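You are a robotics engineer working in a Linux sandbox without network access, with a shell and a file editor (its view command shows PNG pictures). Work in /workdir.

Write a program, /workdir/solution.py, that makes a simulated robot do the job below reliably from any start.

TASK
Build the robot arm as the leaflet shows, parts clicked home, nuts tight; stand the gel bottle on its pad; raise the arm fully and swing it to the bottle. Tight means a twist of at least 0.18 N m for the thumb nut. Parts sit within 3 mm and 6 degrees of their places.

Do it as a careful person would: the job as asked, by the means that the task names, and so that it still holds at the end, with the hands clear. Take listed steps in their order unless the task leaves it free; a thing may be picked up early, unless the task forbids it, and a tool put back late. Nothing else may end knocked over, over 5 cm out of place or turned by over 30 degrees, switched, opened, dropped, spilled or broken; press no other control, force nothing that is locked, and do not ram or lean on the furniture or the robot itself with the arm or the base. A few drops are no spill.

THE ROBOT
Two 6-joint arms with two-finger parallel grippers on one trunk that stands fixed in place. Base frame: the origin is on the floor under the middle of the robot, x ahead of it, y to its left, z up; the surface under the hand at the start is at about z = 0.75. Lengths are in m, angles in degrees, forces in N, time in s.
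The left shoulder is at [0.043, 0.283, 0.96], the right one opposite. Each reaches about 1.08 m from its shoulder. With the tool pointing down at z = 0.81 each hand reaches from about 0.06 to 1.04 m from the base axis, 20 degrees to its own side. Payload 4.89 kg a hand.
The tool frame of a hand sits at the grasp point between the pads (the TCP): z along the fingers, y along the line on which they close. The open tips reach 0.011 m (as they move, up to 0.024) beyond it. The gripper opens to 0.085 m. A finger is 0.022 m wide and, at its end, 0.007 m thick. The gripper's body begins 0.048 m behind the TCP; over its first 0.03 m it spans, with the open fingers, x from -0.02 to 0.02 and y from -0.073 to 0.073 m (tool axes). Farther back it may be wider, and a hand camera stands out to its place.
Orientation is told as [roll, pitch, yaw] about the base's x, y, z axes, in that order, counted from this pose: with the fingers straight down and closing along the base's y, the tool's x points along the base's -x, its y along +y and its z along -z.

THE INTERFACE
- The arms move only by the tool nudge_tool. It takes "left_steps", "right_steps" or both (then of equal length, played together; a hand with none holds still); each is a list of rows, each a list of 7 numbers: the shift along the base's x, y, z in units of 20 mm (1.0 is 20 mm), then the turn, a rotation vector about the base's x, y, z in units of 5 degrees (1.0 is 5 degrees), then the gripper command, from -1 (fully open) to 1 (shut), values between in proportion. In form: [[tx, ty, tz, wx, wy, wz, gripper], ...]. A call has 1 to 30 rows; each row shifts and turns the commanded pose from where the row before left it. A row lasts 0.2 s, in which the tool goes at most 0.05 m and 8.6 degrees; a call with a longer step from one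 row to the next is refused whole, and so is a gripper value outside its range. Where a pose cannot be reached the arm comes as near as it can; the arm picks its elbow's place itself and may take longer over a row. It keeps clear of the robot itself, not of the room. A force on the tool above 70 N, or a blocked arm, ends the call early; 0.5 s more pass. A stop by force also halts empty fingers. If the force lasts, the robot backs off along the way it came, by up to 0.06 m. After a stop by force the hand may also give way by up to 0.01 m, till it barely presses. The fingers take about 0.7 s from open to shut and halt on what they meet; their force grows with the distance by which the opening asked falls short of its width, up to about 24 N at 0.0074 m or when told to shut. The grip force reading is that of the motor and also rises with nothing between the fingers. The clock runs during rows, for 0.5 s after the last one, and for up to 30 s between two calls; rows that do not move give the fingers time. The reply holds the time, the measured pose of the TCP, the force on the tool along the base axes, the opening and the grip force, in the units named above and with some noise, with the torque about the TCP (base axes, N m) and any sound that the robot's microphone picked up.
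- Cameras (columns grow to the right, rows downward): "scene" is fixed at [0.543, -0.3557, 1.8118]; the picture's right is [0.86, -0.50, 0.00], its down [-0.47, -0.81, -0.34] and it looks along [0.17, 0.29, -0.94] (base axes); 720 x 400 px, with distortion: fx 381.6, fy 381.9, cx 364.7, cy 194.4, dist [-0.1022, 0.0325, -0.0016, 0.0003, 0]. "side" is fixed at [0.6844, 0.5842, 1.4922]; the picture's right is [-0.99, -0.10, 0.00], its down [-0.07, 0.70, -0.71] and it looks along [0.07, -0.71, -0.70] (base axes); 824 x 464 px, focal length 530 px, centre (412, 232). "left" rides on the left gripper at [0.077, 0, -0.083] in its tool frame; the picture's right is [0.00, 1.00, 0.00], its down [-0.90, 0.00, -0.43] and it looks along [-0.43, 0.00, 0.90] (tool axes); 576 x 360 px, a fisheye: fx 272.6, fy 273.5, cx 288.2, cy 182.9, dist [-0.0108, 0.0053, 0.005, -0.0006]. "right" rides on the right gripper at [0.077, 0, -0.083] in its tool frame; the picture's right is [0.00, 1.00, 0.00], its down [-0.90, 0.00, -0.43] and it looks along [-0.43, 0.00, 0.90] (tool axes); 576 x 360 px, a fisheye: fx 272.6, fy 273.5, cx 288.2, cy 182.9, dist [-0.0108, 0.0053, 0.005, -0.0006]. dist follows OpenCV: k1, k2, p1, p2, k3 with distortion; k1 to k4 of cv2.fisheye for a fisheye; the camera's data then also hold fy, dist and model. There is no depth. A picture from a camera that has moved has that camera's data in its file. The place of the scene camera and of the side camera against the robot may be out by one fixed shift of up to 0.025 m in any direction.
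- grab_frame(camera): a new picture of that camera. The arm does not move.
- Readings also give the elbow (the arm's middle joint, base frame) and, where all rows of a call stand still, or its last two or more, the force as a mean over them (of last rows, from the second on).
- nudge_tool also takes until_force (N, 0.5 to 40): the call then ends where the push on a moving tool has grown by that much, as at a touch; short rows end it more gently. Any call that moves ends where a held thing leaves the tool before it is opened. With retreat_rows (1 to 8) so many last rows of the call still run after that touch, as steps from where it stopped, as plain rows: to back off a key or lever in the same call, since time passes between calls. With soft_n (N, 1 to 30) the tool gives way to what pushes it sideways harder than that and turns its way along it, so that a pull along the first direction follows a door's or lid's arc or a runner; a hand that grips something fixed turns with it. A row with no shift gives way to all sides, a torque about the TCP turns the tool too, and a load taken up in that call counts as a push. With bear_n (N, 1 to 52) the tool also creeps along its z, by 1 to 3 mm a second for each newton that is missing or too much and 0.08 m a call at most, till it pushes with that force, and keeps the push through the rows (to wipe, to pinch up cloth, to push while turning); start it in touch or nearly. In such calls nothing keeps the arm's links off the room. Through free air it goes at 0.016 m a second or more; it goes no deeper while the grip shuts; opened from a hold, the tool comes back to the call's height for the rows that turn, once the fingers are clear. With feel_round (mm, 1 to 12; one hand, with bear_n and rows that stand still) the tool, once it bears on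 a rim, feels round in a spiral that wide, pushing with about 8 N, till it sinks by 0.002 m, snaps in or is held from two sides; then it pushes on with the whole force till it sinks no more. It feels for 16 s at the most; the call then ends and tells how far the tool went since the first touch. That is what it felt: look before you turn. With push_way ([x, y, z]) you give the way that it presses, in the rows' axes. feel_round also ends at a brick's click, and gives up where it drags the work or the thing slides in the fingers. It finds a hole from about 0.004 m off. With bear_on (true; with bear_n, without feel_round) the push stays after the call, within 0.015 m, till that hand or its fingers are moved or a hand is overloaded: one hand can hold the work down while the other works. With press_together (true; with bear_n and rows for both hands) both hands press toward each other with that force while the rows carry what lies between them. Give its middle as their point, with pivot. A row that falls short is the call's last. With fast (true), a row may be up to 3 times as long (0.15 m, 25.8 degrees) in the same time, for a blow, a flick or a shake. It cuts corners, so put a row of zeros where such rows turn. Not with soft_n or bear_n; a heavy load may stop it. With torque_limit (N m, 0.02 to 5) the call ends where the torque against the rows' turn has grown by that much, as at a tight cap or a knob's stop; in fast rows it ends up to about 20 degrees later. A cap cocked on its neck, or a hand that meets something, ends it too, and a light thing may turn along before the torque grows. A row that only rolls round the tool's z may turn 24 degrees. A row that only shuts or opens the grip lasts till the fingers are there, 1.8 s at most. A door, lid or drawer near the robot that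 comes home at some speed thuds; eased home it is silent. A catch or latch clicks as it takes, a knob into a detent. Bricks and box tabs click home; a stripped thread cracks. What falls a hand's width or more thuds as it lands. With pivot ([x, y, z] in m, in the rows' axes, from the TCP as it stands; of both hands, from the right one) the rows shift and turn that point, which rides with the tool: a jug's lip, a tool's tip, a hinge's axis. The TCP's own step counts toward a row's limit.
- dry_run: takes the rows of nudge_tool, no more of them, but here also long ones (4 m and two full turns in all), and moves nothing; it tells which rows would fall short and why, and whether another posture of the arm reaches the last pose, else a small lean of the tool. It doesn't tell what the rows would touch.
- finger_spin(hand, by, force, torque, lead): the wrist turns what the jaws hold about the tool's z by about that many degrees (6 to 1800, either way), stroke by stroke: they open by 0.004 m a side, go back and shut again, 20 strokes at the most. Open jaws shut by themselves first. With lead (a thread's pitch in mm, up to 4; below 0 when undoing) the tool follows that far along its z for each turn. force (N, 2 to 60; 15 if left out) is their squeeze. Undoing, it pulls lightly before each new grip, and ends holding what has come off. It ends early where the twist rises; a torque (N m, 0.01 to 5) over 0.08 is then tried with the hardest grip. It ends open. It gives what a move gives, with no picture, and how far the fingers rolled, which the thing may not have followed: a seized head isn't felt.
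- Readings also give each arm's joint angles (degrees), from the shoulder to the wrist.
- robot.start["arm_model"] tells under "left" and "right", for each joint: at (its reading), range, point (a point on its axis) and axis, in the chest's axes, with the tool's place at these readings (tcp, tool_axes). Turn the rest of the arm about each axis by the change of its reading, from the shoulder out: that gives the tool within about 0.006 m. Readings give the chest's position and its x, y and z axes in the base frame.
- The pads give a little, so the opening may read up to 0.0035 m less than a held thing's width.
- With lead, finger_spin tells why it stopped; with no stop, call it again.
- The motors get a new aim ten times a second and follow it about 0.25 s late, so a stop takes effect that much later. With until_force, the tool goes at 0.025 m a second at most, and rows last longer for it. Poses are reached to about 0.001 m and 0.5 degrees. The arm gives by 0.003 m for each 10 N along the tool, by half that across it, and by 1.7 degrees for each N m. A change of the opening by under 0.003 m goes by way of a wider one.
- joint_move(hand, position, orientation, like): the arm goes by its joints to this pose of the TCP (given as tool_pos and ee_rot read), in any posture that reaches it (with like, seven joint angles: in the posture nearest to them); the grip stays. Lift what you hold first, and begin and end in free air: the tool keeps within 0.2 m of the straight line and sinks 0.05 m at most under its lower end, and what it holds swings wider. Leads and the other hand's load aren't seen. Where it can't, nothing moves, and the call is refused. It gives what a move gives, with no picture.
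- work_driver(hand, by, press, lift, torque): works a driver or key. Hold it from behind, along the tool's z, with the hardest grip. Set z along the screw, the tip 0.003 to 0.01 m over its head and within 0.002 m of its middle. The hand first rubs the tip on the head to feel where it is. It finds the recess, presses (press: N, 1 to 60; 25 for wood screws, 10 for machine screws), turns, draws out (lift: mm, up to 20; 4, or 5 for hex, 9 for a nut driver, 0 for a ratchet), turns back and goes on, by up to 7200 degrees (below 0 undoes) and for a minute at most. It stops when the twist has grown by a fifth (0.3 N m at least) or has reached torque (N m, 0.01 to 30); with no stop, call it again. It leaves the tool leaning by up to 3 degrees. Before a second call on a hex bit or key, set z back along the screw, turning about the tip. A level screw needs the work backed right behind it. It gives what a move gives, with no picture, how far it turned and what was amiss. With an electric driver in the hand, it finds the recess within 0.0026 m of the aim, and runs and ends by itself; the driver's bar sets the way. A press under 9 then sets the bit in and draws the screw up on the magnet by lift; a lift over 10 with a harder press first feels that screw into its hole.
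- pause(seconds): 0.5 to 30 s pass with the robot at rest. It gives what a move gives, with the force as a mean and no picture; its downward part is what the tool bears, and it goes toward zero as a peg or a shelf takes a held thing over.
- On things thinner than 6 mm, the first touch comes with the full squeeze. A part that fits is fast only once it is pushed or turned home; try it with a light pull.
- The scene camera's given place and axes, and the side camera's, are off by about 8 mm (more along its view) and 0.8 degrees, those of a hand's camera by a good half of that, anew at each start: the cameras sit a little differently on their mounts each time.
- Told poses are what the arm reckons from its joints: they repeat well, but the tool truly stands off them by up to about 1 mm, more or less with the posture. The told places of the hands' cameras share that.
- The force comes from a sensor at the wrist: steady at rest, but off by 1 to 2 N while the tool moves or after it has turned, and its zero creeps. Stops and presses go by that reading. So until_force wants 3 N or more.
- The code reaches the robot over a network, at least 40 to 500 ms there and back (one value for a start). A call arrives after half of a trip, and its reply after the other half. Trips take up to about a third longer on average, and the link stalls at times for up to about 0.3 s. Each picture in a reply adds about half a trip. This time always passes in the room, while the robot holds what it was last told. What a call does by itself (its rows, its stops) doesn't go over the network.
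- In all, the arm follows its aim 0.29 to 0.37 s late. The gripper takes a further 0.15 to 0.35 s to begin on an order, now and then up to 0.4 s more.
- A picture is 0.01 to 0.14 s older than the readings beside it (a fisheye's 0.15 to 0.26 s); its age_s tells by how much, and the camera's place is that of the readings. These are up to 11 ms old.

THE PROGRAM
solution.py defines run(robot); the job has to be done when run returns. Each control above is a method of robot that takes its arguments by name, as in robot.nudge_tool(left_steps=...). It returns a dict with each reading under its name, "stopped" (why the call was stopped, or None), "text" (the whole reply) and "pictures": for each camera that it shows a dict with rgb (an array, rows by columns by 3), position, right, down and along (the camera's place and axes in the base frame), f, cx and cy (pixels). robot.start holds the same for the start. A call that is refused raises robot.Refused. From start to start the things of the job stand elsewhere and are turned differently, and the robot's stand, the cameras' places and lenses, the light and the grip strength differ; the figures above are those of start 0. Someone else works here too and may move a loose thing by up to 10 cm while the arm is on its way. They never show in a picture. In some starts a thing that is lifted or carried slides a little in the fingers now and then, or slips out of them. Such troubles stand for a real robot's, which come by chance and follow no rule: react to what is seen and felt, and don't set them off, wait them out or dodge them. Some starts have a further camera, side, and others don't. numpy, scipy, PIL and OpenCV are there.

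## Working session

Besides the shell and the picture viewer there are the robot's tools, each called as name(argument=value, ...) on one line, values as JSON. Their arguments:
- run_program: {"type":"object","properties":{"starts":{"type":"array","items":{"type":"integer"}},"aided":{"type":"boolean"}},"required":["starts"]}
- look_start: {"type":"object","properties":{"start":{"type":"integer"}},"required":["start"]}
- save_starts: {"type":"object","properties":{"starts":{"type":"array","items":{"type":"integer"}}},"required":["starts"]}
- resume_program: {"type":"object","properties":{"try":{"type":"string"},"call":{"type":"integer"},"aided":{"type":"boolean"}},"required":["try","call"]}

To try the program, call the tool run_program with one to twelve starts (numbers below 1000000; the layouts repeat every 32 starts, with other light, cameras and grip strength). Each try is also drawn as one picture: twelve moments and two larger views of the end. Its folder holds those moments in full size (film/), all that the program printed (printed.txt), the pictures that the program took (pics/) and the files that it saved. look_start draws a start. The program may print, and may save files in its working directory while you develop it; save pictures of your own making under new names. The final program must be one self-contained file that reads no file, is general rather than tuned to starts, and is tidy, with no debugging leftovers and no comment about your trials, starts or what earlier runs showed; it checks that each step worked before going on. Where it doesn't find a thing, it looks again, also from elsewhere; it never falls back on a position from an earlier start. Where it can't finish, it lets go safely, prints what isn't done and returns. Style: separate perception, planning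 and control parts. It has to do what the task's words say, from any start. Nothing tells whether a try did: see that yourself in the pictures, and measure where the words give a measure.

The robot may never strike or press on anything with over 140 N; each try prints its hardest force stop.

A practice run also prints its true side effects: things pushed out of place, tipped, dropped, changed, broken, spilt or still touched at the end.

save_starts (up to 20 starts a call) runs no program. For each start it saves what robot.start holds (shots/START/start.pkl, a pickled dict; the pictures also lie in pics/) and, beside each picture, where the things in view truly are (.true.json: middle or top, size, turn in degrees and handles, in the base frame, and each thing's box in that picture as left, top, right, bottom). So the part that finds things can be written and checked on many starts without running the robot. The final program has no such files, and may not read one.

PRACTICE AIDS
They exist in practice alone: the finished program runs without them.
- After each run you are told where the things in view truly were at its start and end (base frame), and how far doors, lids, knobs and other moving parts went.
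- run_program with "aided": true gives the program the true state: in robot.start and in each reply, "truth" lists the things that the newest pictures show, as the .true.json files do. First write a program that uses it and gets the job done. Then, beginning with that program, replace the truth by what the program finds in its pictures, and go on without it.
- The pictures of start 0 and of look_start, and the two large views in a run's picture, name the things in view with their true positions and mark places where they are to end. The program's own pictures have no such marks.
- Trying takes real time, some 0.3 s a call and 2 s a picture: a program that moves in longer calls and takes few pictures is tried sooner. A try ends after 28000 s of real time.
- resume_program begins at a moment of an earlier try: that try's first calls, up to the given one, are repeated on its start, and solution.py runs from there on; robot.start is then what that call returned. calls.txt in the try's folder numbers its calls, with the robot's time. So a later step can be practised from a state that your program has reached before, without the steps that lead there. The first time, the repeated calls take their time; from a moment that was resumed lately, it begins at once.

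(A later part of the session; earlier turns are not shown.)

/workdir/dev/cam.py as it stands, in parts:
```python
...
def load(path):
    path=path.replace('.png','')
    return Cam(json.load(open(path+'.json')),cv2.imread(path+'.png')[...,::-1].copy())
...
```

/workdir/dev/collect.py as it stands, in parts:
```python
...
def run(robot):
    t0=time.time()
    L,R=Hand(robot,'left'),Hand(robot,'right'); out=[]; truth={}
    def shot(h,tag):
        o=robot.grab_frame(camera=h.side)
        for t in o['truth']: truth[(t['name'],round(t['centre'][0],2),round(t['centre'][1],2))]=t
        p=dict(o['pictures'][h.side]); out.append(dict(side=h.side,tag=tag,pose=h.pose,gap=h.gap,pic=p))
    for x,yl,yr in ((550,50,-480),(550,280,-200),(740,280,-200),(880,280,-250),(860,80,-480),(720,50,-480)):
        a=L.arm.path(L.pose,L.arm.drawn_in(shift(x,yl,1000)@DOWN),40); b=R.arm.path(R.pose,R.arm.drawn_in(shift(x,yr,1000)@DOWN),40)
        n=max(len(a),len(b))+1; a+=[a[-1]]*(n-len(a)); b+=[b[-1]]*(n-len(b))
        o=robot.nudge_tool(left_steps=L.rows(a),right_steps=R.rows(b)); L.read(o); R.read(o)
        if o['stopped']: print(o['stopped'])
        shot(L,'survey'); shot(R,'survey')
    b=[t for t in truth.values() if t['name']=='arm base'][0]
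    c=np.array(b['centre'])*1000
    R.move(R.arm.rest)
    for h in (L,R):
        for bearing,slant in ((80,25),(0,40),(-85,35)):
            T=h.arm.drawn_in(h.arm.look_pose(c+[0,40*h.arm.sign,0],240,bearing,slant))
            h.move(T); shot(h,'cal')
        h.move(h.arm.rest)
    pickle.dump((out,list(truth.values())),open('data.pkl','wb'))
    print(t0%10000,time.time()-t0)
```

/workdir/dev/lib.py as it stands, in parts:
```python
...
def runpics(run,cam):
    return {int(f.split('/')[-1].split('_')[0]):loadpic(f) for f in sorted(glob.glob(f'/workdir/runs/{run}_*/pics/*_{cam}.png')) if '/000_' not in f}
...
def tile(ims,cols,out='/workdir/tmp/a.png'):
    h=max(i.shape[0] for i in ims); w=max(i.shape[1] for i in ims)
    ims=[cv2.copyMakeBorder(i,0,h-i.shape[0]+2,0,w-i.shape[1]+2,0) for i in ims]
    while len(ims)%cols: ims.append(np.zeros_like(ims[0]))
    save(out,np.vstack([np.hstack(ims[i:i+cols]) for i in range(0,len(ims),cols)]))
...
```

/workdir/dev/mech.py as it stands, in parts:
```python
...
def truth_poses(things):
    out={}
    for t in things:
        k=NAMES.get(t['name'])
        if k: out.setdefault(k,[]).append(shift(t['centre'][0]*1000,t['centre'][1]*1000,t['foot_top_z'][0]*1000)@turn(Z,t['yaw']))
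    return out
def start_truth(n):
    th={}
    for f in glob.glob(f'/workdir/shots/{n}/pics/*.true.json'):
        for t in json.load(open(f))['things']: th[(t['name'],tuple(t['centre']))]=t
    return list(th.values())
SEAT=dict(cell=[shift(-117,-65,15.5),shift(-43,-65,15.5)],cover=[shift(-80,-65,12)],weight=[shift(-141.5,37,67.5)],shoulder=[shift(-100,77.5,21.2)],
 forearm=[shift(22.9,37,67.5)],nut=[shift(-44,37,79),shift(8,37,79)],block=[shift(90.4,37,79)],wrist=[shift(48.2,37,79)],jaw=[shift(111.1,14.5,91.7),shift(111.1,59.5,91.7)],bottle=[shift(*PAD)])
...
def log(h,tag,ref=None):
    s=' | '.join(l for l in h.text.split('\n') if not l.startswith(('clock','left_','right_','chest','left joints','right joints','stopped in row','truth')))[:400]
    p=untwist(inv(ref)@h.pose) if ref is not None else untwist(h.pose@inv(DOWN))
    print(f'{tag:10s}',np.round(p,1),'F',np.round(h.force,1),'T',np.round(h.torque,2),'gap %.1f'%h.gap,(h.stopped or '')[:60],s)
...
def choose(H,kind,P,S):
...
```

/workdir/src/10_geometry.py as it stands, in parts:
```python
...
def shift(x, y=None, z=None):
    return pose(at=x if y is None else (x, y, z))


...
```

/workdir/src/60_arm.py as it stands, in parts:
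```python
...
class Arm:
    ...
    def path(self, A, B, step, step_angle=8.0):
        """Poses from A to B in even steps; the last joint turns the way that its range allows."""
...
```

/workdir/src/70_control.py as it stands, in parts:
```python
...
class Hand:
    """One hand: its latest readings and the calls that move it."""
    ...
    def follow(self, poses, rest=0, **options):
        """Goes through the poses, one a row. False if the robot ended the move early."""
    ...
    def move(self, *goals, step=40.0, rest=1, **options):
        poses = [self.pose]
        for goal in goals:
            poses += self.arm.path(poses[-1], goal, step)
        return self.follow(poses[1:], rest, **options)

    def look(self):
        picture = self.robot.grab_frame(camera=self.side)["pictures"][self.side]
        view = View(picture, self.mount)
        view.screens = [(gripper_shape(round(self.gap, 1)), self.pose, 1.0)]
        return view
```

run_program(starts=[7])

```text
start 7: the program ran to its end; ended at 699 s after 177 calls; force stops 0; side effects: none; picture: runs/014_start7/film.png
truly, at the start (base frame, m): arm base middle [0.772, -0.202, 0.796], turned -90.0 degrees; teal forearm middle [0.618, -0.269, 0.777], turned -90.0 degrees; hand gel bottle middle [0.719, -0.572, 0.794], turned -56.0 degrees; blue cell middle [0.627, -0.105, 0.769], turned -39.0 degrees; blue cell middle [0.756, 0.145, 0.769], turned -61.0 degrees; battery cover middle [0.874, 0.141, 0.773], turned 1.0 degrees; orange shoulder motor middle [0.672, 0.148, 0.797], turned -17.0 degrees; brass counterweight middle [0.665, 0.005, 0.769], turned 56.0 degrees; thumb nut middle [0.612, 0.238, 0.757], turned -153.0 degrees; thumb nut middle [0.695, 0.065, 0.767],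 turned 176.0 degrees; cream wrist motor middle [0.739, 0.071, 0.779], turned 120.0 degrees; orange gripper block middle [0.773, 0.246, 0.76], turned -114.0 degrees; jaw middle [0.551, -0.121, 0.756], turned -99.0 degrees; jaw middle [0.576, 0.011, 0.766], turned 103.0 degrees; rechargeable battery middle [0.837, 0.229, 0.778], turned 95.0 degrees; rechargeable battery middle [0.837, 0.265, 0.778], turned 58.0 degrees
truly, at the end (base frame, m): arm base middle [0.768, -0.203, 0.796], turned -91.0 degrees; teal forearm middle [0.764, -0.198, 0.888], turned -114.0 degrees; hand gel bottle middle [0.7, -0.33, 0.816], turned -91.0 degrees; blue cell middle [0.631, -0.045, 0.769], turned -95.0 degrees; blue cell middle [0.704, -0.158, 0.785], turned -91.0 degrees; battery cover middle [0.705, -0.121, 0.786], turned -91.0 degrees; orange shoulder motor middle [0.91, -0.102, 0.767], turned -89.0 degrees; brass counterweight middle [0.826, -0.064, 0.818], turned 65.0 degrees; thumb nut middle [0.791, -0.139, 0.868], turned -144.0 degrees; thumb nut middle [0.771, -0.182, 0.89], turned -146.0 degrees; cream wrist motor middle [0.758, -0.211, 0.918], turned -115.0 degrees; orange gripper block middle [0.773, 0.246, 0.76], turned -114.0 degrees; jaw middle [0.757, -0.288, 0.778], turned -76.0 degrees; jaw middle [0.832, -0.286, 0.778], turned -79.0 degrees; upper arm middle [0.795, -0.131, 0.834], turned to 25.0 degrees (shut 0.0, open 25.0); arm turntable middle [0.807, -0.104, 0.784], turned to 23.8 degrees (shut 0.0, open 24.0)
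truly, parts that move: upper arm turns from 0 (shut) to 25 (open) degrees: -0 at the start, -0 to 25 on the way, 25 at the end; arm turntable turns from 0 (shut) to 24 (open) degrees: 0 at the start, 0 to 24 on the way, 23.8 at the end; blue press top turns from 0 (shut) to 20 (open) degrees: 0 at the start, 0 to 0 on the way, 0 at the end
0.03 -0.01] gap 12.7  
 touch     [ 0.2 -0.2  2.1 -0.1 -0.   0.1] F [-0.1 -0.3  0.3] T [ 0.04 -0.03  0.  ] gap 12.7  
 bear28    [ 0.4 -0.8 14.9  0.5  0.   0.1] F [-5.4 -3.2 27.7] T [ 0.14 -0.07  0.01] gap 12.7  
jaw        [  0.8  -1.1 -34.7   0.1  -0.3   0. ] F [ 5.7 -1.9  1.3] T [ 0.43  0.74 -0.04] gap 12.7  
 touch     [-0.3  0.2  2.6  0.1  0.2 -0. ] F [-0.1 -0.2 -0.6] T [ 0.    0.   -0.02] gap 12.7  
 bear28    [-0.4  0.1 15.3  0.3  0.1 -0. ] F [-5.7 -0.9 28.3] T [0.   0.46 0.01] gap 12.7  
bottle     [ -0.2   0.6 -35.    0.1   0.    0. ] F [ 1.1 -0.5  0.1] T [0.1  0.14 0.  ] gap 24.3  
 touch     [-0.3 -0.7 -0.2  0.1 -0.1  0. ] F [-0.1  0.5  0.7] T [-0.08 -0.03  0.  ] gap 24.3 stopped in row 11 (right hand): the force on the tool change 
 bear11    [-0.2 -0.6 -0.1  0.  -0.1  0. ] F [-1.7  0.4  6.6] T [-0.09  0.01 -0.02] gap 24.3  
arm        [-0.5  0.7  0.9  0.2  0.3  0.5] F [-3.   2.7 -0.7] T [-0.61 -0.18 -0.17] gap 31.9  
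raise5     [-0.5 -0.1  2.4  0.1 -0.5  0. ] F [ 1.7  1.8 -4.4] T [-0.02  0.29 -0.43] gap 31.9  
raise10    [-0.8  0.   1.  -0.2  0.4  0. ] F [-1.4  1.7 -9.2] T [ 0.08 -0.66 -0.26] gap 31.9  
raise15    [-0.7  0.1  1.2 -0.  -0.1  0. ] F [ 1.7  4.4 -9.7] T [-0.07  0.16 -0.32] gap 31.9  
raise20    [-0.7 -0.1  0.7 -0.  -0.1  0. ] F [  5.6   6.6 -14.8] T [-0.05 -0.01 -0.36] gap 31.9  
raise24    [-0.7  0.4 -0.3 -0.2  0.3  0.2] F [  4.9   8.9 -16. ] T [-0.15 -0.18 -0.29] gap 31.9  heard: click
raise25    [-0.1  0.2  0.9 -0.1 -0.5 -0.1] F [  1.8   7.7 -16.9] T [ 0.22 -0.26 -0.58] gap 31.9  
raise26    [ 0.   0.3  2.2  0.  -0.9 -0.1] F [  0.4   4.6 -20.1] T [ 0.65 -0.1  -0.27] gap 31.9  
raise27    [ 2.2 -0.8  0.4  0.7  0.2  0.2] F [ -0.8   0.  -26.8] T [ 0.45 -0.51 -0.22] gap 31.9  
swing5     [ 0.2 -0.5 -1.7 -0.2  1.1 -0.4] F [  2.2   2.1 -21.7] T [-0.12 -0.13  0.  ] gap 31.9  
swing10    [-0.3  0.1 -1.2 -0.2  0.1 -0.2] F [  2.5   3.3 -19.2] T [-0.11 -0.02 -0.02] gap 31.9  
swing15    [ 1.5  0.1 -2.5  0.1 -0.5 -0.2] F [  1.2   1.7 -23.7] T [ 0.16 -0.08 -0.02] gap 31.9  
swing20    [-0.3  0.4 -1.1 -0.2  0.  -0.1] F [  1.3   0.8 -22.5] T [0.14 0.06 0.02] gap 31.9  
swing23    [-0.2 -0.2 -1.  -0.1  0.  -0.1] F [  1.7   2.3 -22.1] T [0.21 0.05 0.08] gap 31.9  
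swing24    [ 0.2 -0.6 -1.1  0.5 -0.1 -0.6] F [  3.    3.5 -21.6] T [0.17 0.11 0.41] gap 31.9  
swing25    [ 2.1 -1.5  0.7 -0.2  0.1 -0.4] F [  4.   -3.9 -18.6] T [0.24 0.17 0.72] gap 31.9  
swing26    [ 1.1 -0.5  0.1 -0.1  0.4 -0.2] F [  3.   -7.9 -17.2] T [0.09 0.08 0.87] gap 31.9
```

```bash
cd /workdir; cat runs/014_start7/printed.txt | head -42 | cut -c1-230 | sed 's/stopped in row [0-9]* (.* hand): the force on the tool change./STOP/; s/T \[[^]]*\]//'; grep -n "grab\|spin" runs/014_start7/calls.txt | tr '\n' ';'; cat > tmp/t.py <<'E'
import sys; sys.path.insert(0,'/workdir/dev')
from lib import *
P=sorted({**runpics('014','left'),**runpics('014','right')}.items())
tile([cv2.resize(p['rgb'][60:360,120:460],None,fx=1.0,fy=1.0,interpolation=cv2.INTER_CUBIC) for k,p in P],5)
E
python3 tmp/t.py
```

```text
cell       [  0.4  -0.2 -34.8   0.4  -0.2   0. ] F [0.4 0.7 1.8]  gap 0.0  
 touch     [ 0.1 -0.1  2.  -0.   0.1  0. ] F [-0.4 -0.4 -0.3]  gap 0.0  
 bear28    [-0.1  0.2  5.8 -0.2  0.1  0. ] F [-8.5  5.5 28.7]  gap 0.0  
cell       [ -0.7   0.  -35.3   0.2  -0.4   0. ] F [0.3 0.  0.6]  gap 17.7  
 touch     [ 0.6  0.3 -4.2 -0.1 -0.   0.1] F [ 0.1  0.3 -3.3]  gap 17.7 STOP 
 bear8     [ 0.3  0.3 -0.3 -0.2 -0.   0.1] F [-1.8  1.8  4.9]  gap 17.7  heard: snap
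cover      [ -0.5   0.2 -35.6  -0.3   0.3   0. ] F [0.6 0.8 3. ]  gap 32.5  
 touch     [ 0.3  0.1  0.3  0.  -0.1  0.1] F [-1.3  1.  -0.2]  gap 32.5 STOP heard: snap
weight     [  0.1  -0.2 -34.6   0.2   0.    0. ] F [-1.3  0.5 -1.2]  gap 30.0  
 touch     [ 1.  -0.4 -7.8  0.2  0.   0. ] F [ 0.8 -1.4 -0.1]  gap 30.0 STOP
 bear11    [ 1.4 -0.2 -1.1  0.1  0.2  0.1] F [-3.  -6.1  8.8]  gap 30.0  heard: snap
shoulder   [ -0.6   0.3 -35.1  -0.1  -0.1  -0. ] F [ 2.4 -0.6 -0.4]  gap 35.9  
 touch     [-0.5  0.1 -8.9 -0.1 -0.1 -0. ] F [ 0.1 -0.1  0.5]  gap 35.9 STOP
 bear28    [-0.6  0.1 -8.8  0.  -0.4  0. ] F [-3.7 -0.2 27.6]  gap 35.9  
forearm    [  0.2  -0.1 -35.    0.2  -0.2  -0.4] F [-0.3  0.2 -0.3]  gap 27.9  
 touch     [ 0.5  0.1 -0.7  0.1 -0.1  0.1] F [ 0.4  0.1 -0.8]  gap 27.9 STOP
 bear14    [ 0.4  0.  -0.6  0.1  0.   0.1] F [-2.6 -0.2 10.6]  gap 27.9  
nut        [ -0.3   0.7 -35.4   0.2   0.1  -0. ] F [-1.4  0.5  0.1]  gap 25.3  
 touch     [ 0.   0.2 -6.6  0.2  0.1 -0. ] F [-0.3  0.3  0.7]  gap 25.3 STOP
 bear11    [ 0.   0.2 -6.5  0.2  0.1 -0. ] F [-2.4 -0.4  7.4]  gap 25.3  
spin       [   0.9    0.7   -4.8   -1.2   -0.4 -130.2] F [ 6.2 -2.7  0.6]  gap 38.0  fingers rolled: 1130.0 | strokes: 7
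spin       [   1.     0.6   -3.    -0.6   -0.7 -130.1] F [ 5.5 -1.8  0.8]  gap 38.0  fingers rolled: 900.0 | strokes: 6
spin       [  1.2   0.9  -2.6  -0.    0.9 161.8] F [ 4.8 -1.7  0.4]  gap 37.6 the twist at the wrist rose to the torque asked for fingers rolled: 128.0 | strokes: 3 | stopped: the twist at the wrist rose to th
nut        [ -0.3   0.3 -35.2   0.2   0.    0.3] F [-3.3  0.5 -0.7]  gap 25.3  
 touch     [  0.    0.4 -11.6   0.1   0.1   0.4] F [ 0.4  0.1 -0.7]  gap 25.3 STOP 
 bear11    [ 0.6  0.5 -6.6 -0.1 -0.2 -0.2] F [-4.4 -2.6 10.2]  gap 25.3  
spin       [   0.6    0.3   -4.    -0.6    0.5 -120.4] F [ 6.7 -1.7  1.5]  gap 38.0  fingers rolled: 1140.0 | strokes: 7
spin       [   0.6    0.8   -2.3   -0.5    0.7 -120.2] F [ 7.1 -2.1  1.1]  gap 37.6  fingers rolled: 900.0 | strokes: 6
spin       [  0.9   2.4  -2.1   0.5  -0.4 164.1] F [ 5.5 -1.2  1. ]  gap 37.2 the twist at the wrist rose to the torque asked for fingers rolled: 128.0 | strokes: 3 | stopped: the twist at the wrist rose to th
block      [ 31.1 423.7 -50.9  -0.4  -0.5  35.1] F [-0.2  0.  -0.5]  gap 0.0  right hand out of reach, approached as far as the arm can: row 1 (row 1: joint 3 at its end (1 is at the shoulder); short by 0.037 
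 touch     [  6.3 100.3 -10.7  -0.6   0.1   7.6] F [0.1 0.4 1.2]  gap 0.0 STOP 
 bear28    [  5.6 100.8  -5.8   0.   -0.3   7.4] F [-7.2 -2.  27.1]  gap 0.0  
wrist      [ -0.6  -0.5 -35.    0.2  -0.1   0. ] F [-4.7  1.7 -0.8]  gap 22.0  
 touch     [ 0.8 -0.2 -0.7  0.2  0.   0. ] F [-0.3 -0.5 -1. ]  gap 22.0 STOPheard: snap
jaw        [  0.4  -0.3 -34.9  -0.1  -0.    0.1] F [-0.3  0.8 -0.3]  gap 12.7  
 touch     [ 0.2 -0.2  2.1 -0.1 -0.   0.1] F [-0.1 -0.3  0.3]  gap 12.7  
 bear28    [ 0.4 -0.8 14.9  0.5  0.   0.1] F [-5.4 -3.2 27.7]  gap 12.7  
jaw        [  0.8  -1.1 -34.7   0.1  -0.3   0. ] F [ 5.7 -1.9  1.3]  gap 12.7  
 touch     [-0.3  0.2  2.6  0.1  0.2 -0. ] F [-0.1 -0.2 -0.6]  gap 12.7  
 bear28    [-0.4  0.1 15.3  0.3  0.1 -0. ] F [-5.7 -0.9 28.3]  gap 12.7  
bottle     [ -0.2   0.6 -35.    0.1   0.    0. ] F [ 1.1 -0.5  0.1]  gap 24.3  
 touch     [-0.3 -0.7 -0.2  0.1 -0.1  0. ] F [-0.1  0.5  0.7]  gap 24.3 STOP
15:15 33.9 s grab_frame;24:24 54.3 s grab_frame;32:32 75.4 s grab_frame;43:43 104.4 s grab_frame;57:57 133.7 s grab_frame;67:67 156.0 s grab_frame;74:74 240.2 s finger_spin;75:75 305.1 s finger_spin;76:76 331.7 s finger_spin;79:79 335.0 s grab_frame;86:86 419.6 s finger_spin;87:87 485.1 s finger_spin;88:88 510.7 s finger_spin;91:91 514.0 s grab_frame;108:108 556.6 s grab_frame;116:116 576.9 s grab_frame;130:130 605.7 s grab_frame;145:145 639.2 s grab_frame;154:154 659.8 s grab_frame;177:177 698.4 s grab_frame;
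```

View /workdir/tmp/a.png

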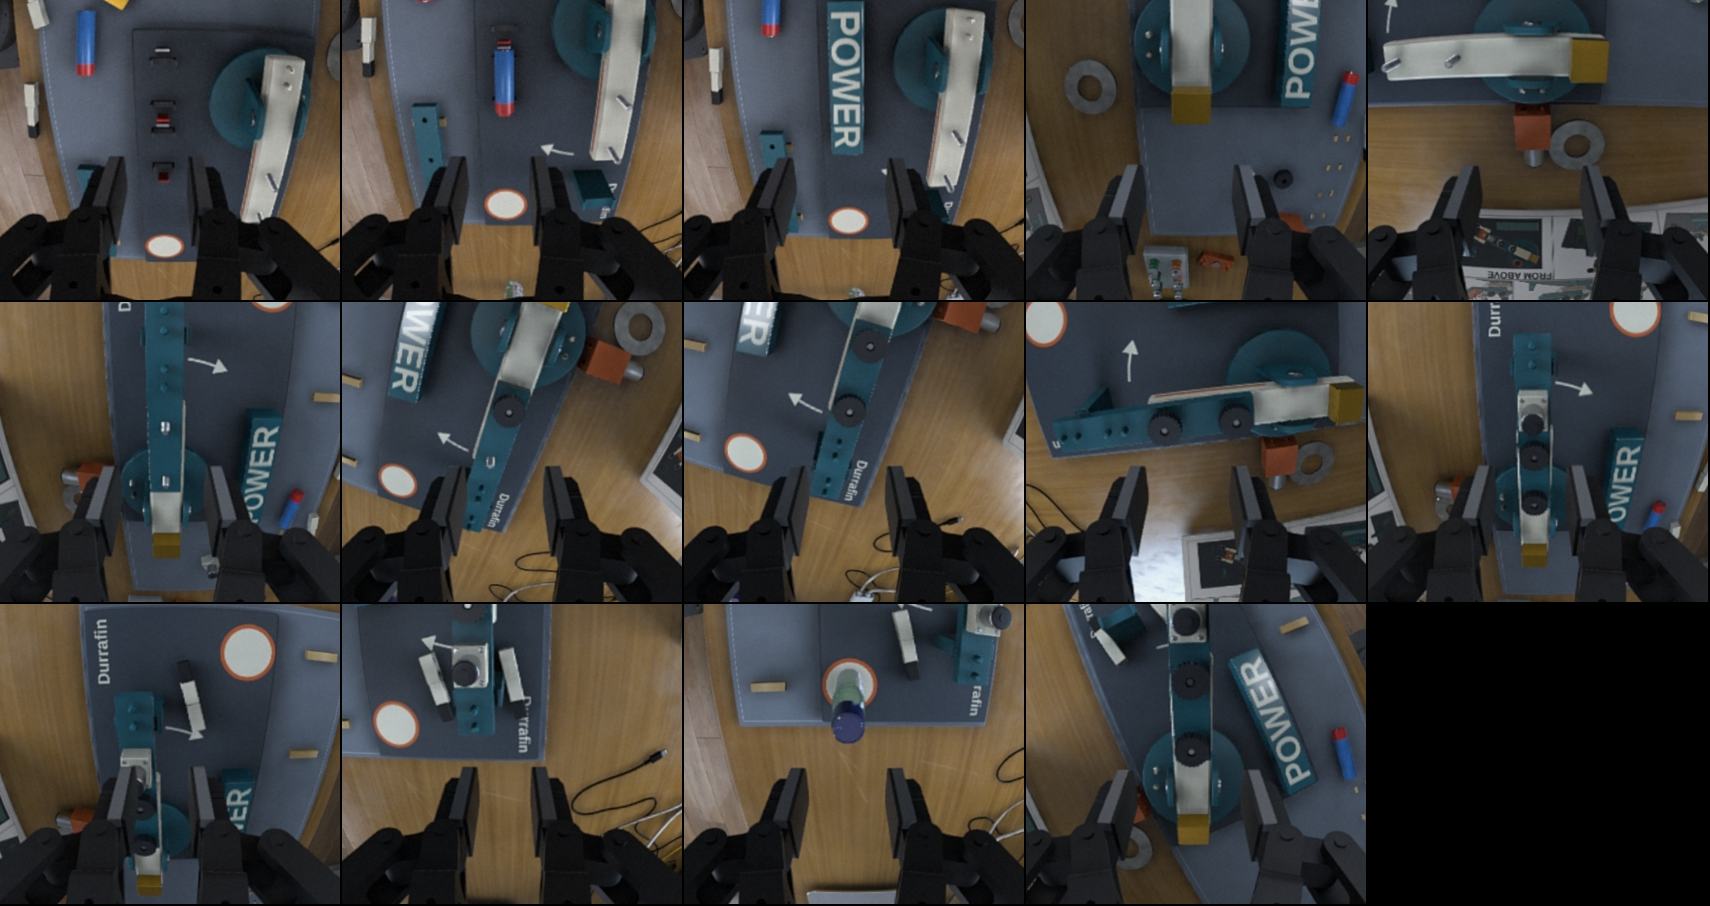

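```bash
cd /workdir
sed -n 44,50p runs/014_start7/calls.txt
cat >> dev/mech.py <<'E'
def hands(robot,n):
    if 'arm_model' not in robot.start: robot.start['arm_model']=pickle.load(open(f'/workdir/shots/{n}/start.pkl','rb'))['arm_model']
    return [Hand(robot,'left'),Hand(robot,'right')]
E
cat > solution.py <<'E'
import sys; sys.path.insert(0,'/workdir/dev')
from mech import *
def run(robot):
    H=hands(robot,7); print(robot.start.keys())
    T=truth_poses(start_truth(7)); base=T['base'][0]
    h,G,A,B=choose(H,'shoulder',T['shoulder'][0],base@SEAT['shoulder'][0]); h.opening=0
    log(h,'start',B); h.look()
    for dx,dy in [(d,0) for d in (-3,-2,-1,0,1,2,3)]+[(1,d) for d in (-3,-2,-1,1,2,3)]:
        h.move(B@shift(dx,dy,-13),step=5); h.move(B@shift(dx,dy,-12),step=5)
        h.move(B@shift(dx,dy,-5),step=1,until_force=3); h.follow([],4,bear_n=4); log(h,f'{dx},{dy}',B)
        h.move(shift(0,0,6)@h.pose)
    h.move(B@shift(-1.5,2,-12),step=5); h.move(B@shift(-1.5,2,-5),step=1,until_force=3); log(h,'touch',B)
    h.follow([],4,bear_n=14,feel_round=4); log(h,'feel',B); print(h.stopped)
E
```

```text
44 108.1 s nudge_tool
45 110.6 s nudge_tool
46 112.8 s nudge_tool
47 117.0 s nudge_tool
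48 119.6 s nudge_tool
49 121.1 s nudge_tool
50 122.7 s nudge_tool
```

resume_program(try="014_start7", call=47)

```text
start 7: the program ran to its end; ended at 222 s after 69 calls; force stops 0; side effects: ar shoulder motor is still touched; picture: runs/015_start7/film.png
truly, at the start (base frame, m): arm base middle [0.772, -0.202, 0.796], turned -90.0 degrees; teal forearm middle [0.618, -0.269, 0.777], turned -90.0 degrees; hand gel bottle middle [0.719, -0.572, 0.794], turned -56.0 degrees; blue cell middle [0.627, -0.105, 0.769], turned -39.0 degrees; blue cell middle [0.756, 0.145, 0.769], turned -61.0 degrees; battery cover middle [0.874, 0.141, 0.773], turned 1.0 degrees; orange shoulder motor middle [0.672, 0.148, 0.797], turned -17.0 degrees; brass counterweight middle [0.665, 0.005, 0.769], turned 56.0 degrees; thumb nut middle [0.612, 0.238, 0.757], turned -153.0 degrees; thumb nut middle [0.695, 0.065, 0.767], turned 176.0 degrees; cream wrist motor middle [0.739, 0.071, 0.779], turned 120.0 degrees; orange gripper block middle [0.773, 0.246, 0.76], turned -114.0 degrees; jaw middle [0.551, -0.121, 0.756], turned -99.0 degrees; jaw middle [0.576, 0.011, 0.766], turned 103.0 degrees; rechargeable battery middle [0.837, 0.229, 0.778], turned 95.0 degrees; rechargeable battery middle [0.837, 0.265, 0.778], turned 58.0 degrees
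truly, at the end (base frame, m): arm base middle [0.772, -0.202, 0.796], turned -90.0 degrees; teal forearm middle [0.618, -0.269, 0.777], turned -90.0 degrees; hand gel bottle middle [0.719, -0.572, 0.794], turned -56.0 degrees; blue cell middle [0.631, -0.045, 0.769], turned -95.0 degrees; blue cell middle [0.707, -0.159, 0.785], turned -90.0 degrees; battery cover middle [0.707, -0.122, 0.786], turned -90.0 degrees; orange shoulder motor middle [0.849, -0.103, 0.82], turned -90.0 degrees; brass counterweight middle [0.809, -0.061, 0.837], turned 90.0 degrees; thumb nut middle [0.612, 0.238, 0.757], turned -153.0 degrees; thumb nut middle [0.695, 0.065, 0.767], turned 176.0 degrees; cream wrist motor middle [0.739, 0.071, 0.779], turned 120.0 degrees; orange gripper block middle [0.773, 0.246, 0.76], turned -114.0 degrees; jaw middle [0.551, -0.121, 0.756], turned -99.0 degrees; jaw middle [0.576, 0.011, 0.766], turned 103.0 degrees; upper arm middle [0.809, -0.136, 0.82], turned to 0.0 degrees (shut 0.0, open 25.0); arm turntable middle [0.809, -0.102, 0.784], turned to 0.0 degrees (shut 0.0, open 24.0)
truly, parts that move: upper arm turns from 0 (shut) to 25 (open) degrees: -0 at the start, -0 to 0.2 on the way, 0 at the end; arm turntable turns from 0 (shut) to 24 (open) degrees: 0 at the start, 0 to 0.1 on the way, 0 at the end; blue press top turns from 0 (shut) to 20 (open) degrees: 0 at the start, 0 to 0 on the way, 0 at the end
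dict_keys(['stopped', 'text', 'clock', 'left_tool_pos', 'left_ee_rot', 'left_ft_force', 'left_wrist_torque', 'left_finger_gap', 'left_finger_force', 'left_joint angles', 'left_elbow', 'right_tool_pos', 'right_ee_rot', 'right_ft_force', 'right_wrist_torque', 'right_finger_gap', 'right_finger_force', 'right_joint angles', 'right_elbow', "right joints allow a turn about the tool's z of", 'chest position', 'chest axes', 'pictures', 'arm_model'])
start      [ -0.7  -0.  -35.   -0.1  -0.1  -0. ] F [ 2.4 -0.6 -0.4] T [ 0.15  0.31 -0.01] gap 35.9  
-3,0       [-3.  -0.  -8.6  0.  -0.1  0. ] F [-0.7 -0.2  3.7] T [-0.04  0.    0.  ] gap 35.9  
-2,0       [-1.9 -0.4 -8.6  0.   0.   0. ] F [0.  0.1 2.9] T [-0.06 -0.01  0.  ] gap 35.9  
-1,0       [-0.8  0.3 -8.2  0.5 -0.2  0. ] F [-2.3 -1.5  4.3] T [-0.16  0.21 -0.03] gap 35.9  
0,0        [-0.1 -1.  -4.6  0.   0.   0. ] F [-0.9 -0.8 -0.6] T [-0.04 -0.04  0.  ] gap 35.9  
1,0        [ 0.6 -0.8 -5.   0.  -0.1  0. ] F [ 1.5 -1.4 -0.7] T [-0.02 -0.11  0.  ] gap 35.9  
2,0        [ 2.2 -0.2 -8.6  0.2 -0.4  0. ] F [-0.5  0.   3.2] T [ 0.01 -0.08  0.  ] gap 35.9  
3,0        [ 3.1 -0.8 -8.8  0.1  0.   0. ] F [-1.4  0.3  4.4] T [-0.09 -0.1   0.  ] gap 35.9  
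1,-3       [ 0.9 -2.2 -7.4 -0.2 -0.2 -0. ] F [1.6 2.4 4. ] T [ 0.09 -0.13 -0.01] gap 35.9  
1,-2       [ 0.6 -1.9 -1.9 -0.3 -0.2 -0. ] F [0.  0.1 0.8] T [-0.01 -0.02  0.01] gap 35.9  
1,-1       [ 0.2 -1.2 -0.8  0.1 -0.1  0. ] F [ 0.6 -0.2  2.1] T [-0.07  0.04  0.03] gap 35.9  heard: snap
1,1        [ 1.1  1.2 -8.5  0.1  0.4  0.1] F [-0.3 -0.5  3.8] T [0.   0.07 0.03] gap 35.9  
1,2        [ 1.2  2.7 -8.7  0.1 -0.1  0.1] F [-1.1 -1.1  3.2] T [ 0.1  -0.02  0.01] gap 35.9  
1,3        [ 1.   3.4 -8.9  0.1 -0.1  0. ] F [-0.6 -0.2  3.9] T [-0.04  0.05 -0.01] gap 35.9  
touch      [-1.6  2.  -8.7  0.1  0.   0. ] F [ 0.3  0.3 -0.5] T [-0.01  0.    0.01] gap 35.9 stopped in row 8 (right hand): the force on the tool changed 
feel       [ 0.4 -1.2 -0.7  0.   0.1  0. ] F [ 0.8 -0.5  0.6] T [ 0.01  0.12 -0.01] gap 35.9 stopped in row 4 (right hand): it sank and bears again, or i the right tool went since the first touch: [-0.0021, -0.003, -0.0079] | heard: snap
stopped in row 4 (right hand): it sank and bears again, or is held from two sides; the commanded pose is now the measured one
```

```bash
cd /workdir
cp dev/collect.py solution.py; sed -i 's/    print(t0%10000,time.time()-t0)//' solution.py; df -h /workdir | tail -1
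```

```text
/dev/vda        252G  1.8G   80G   3% /
```

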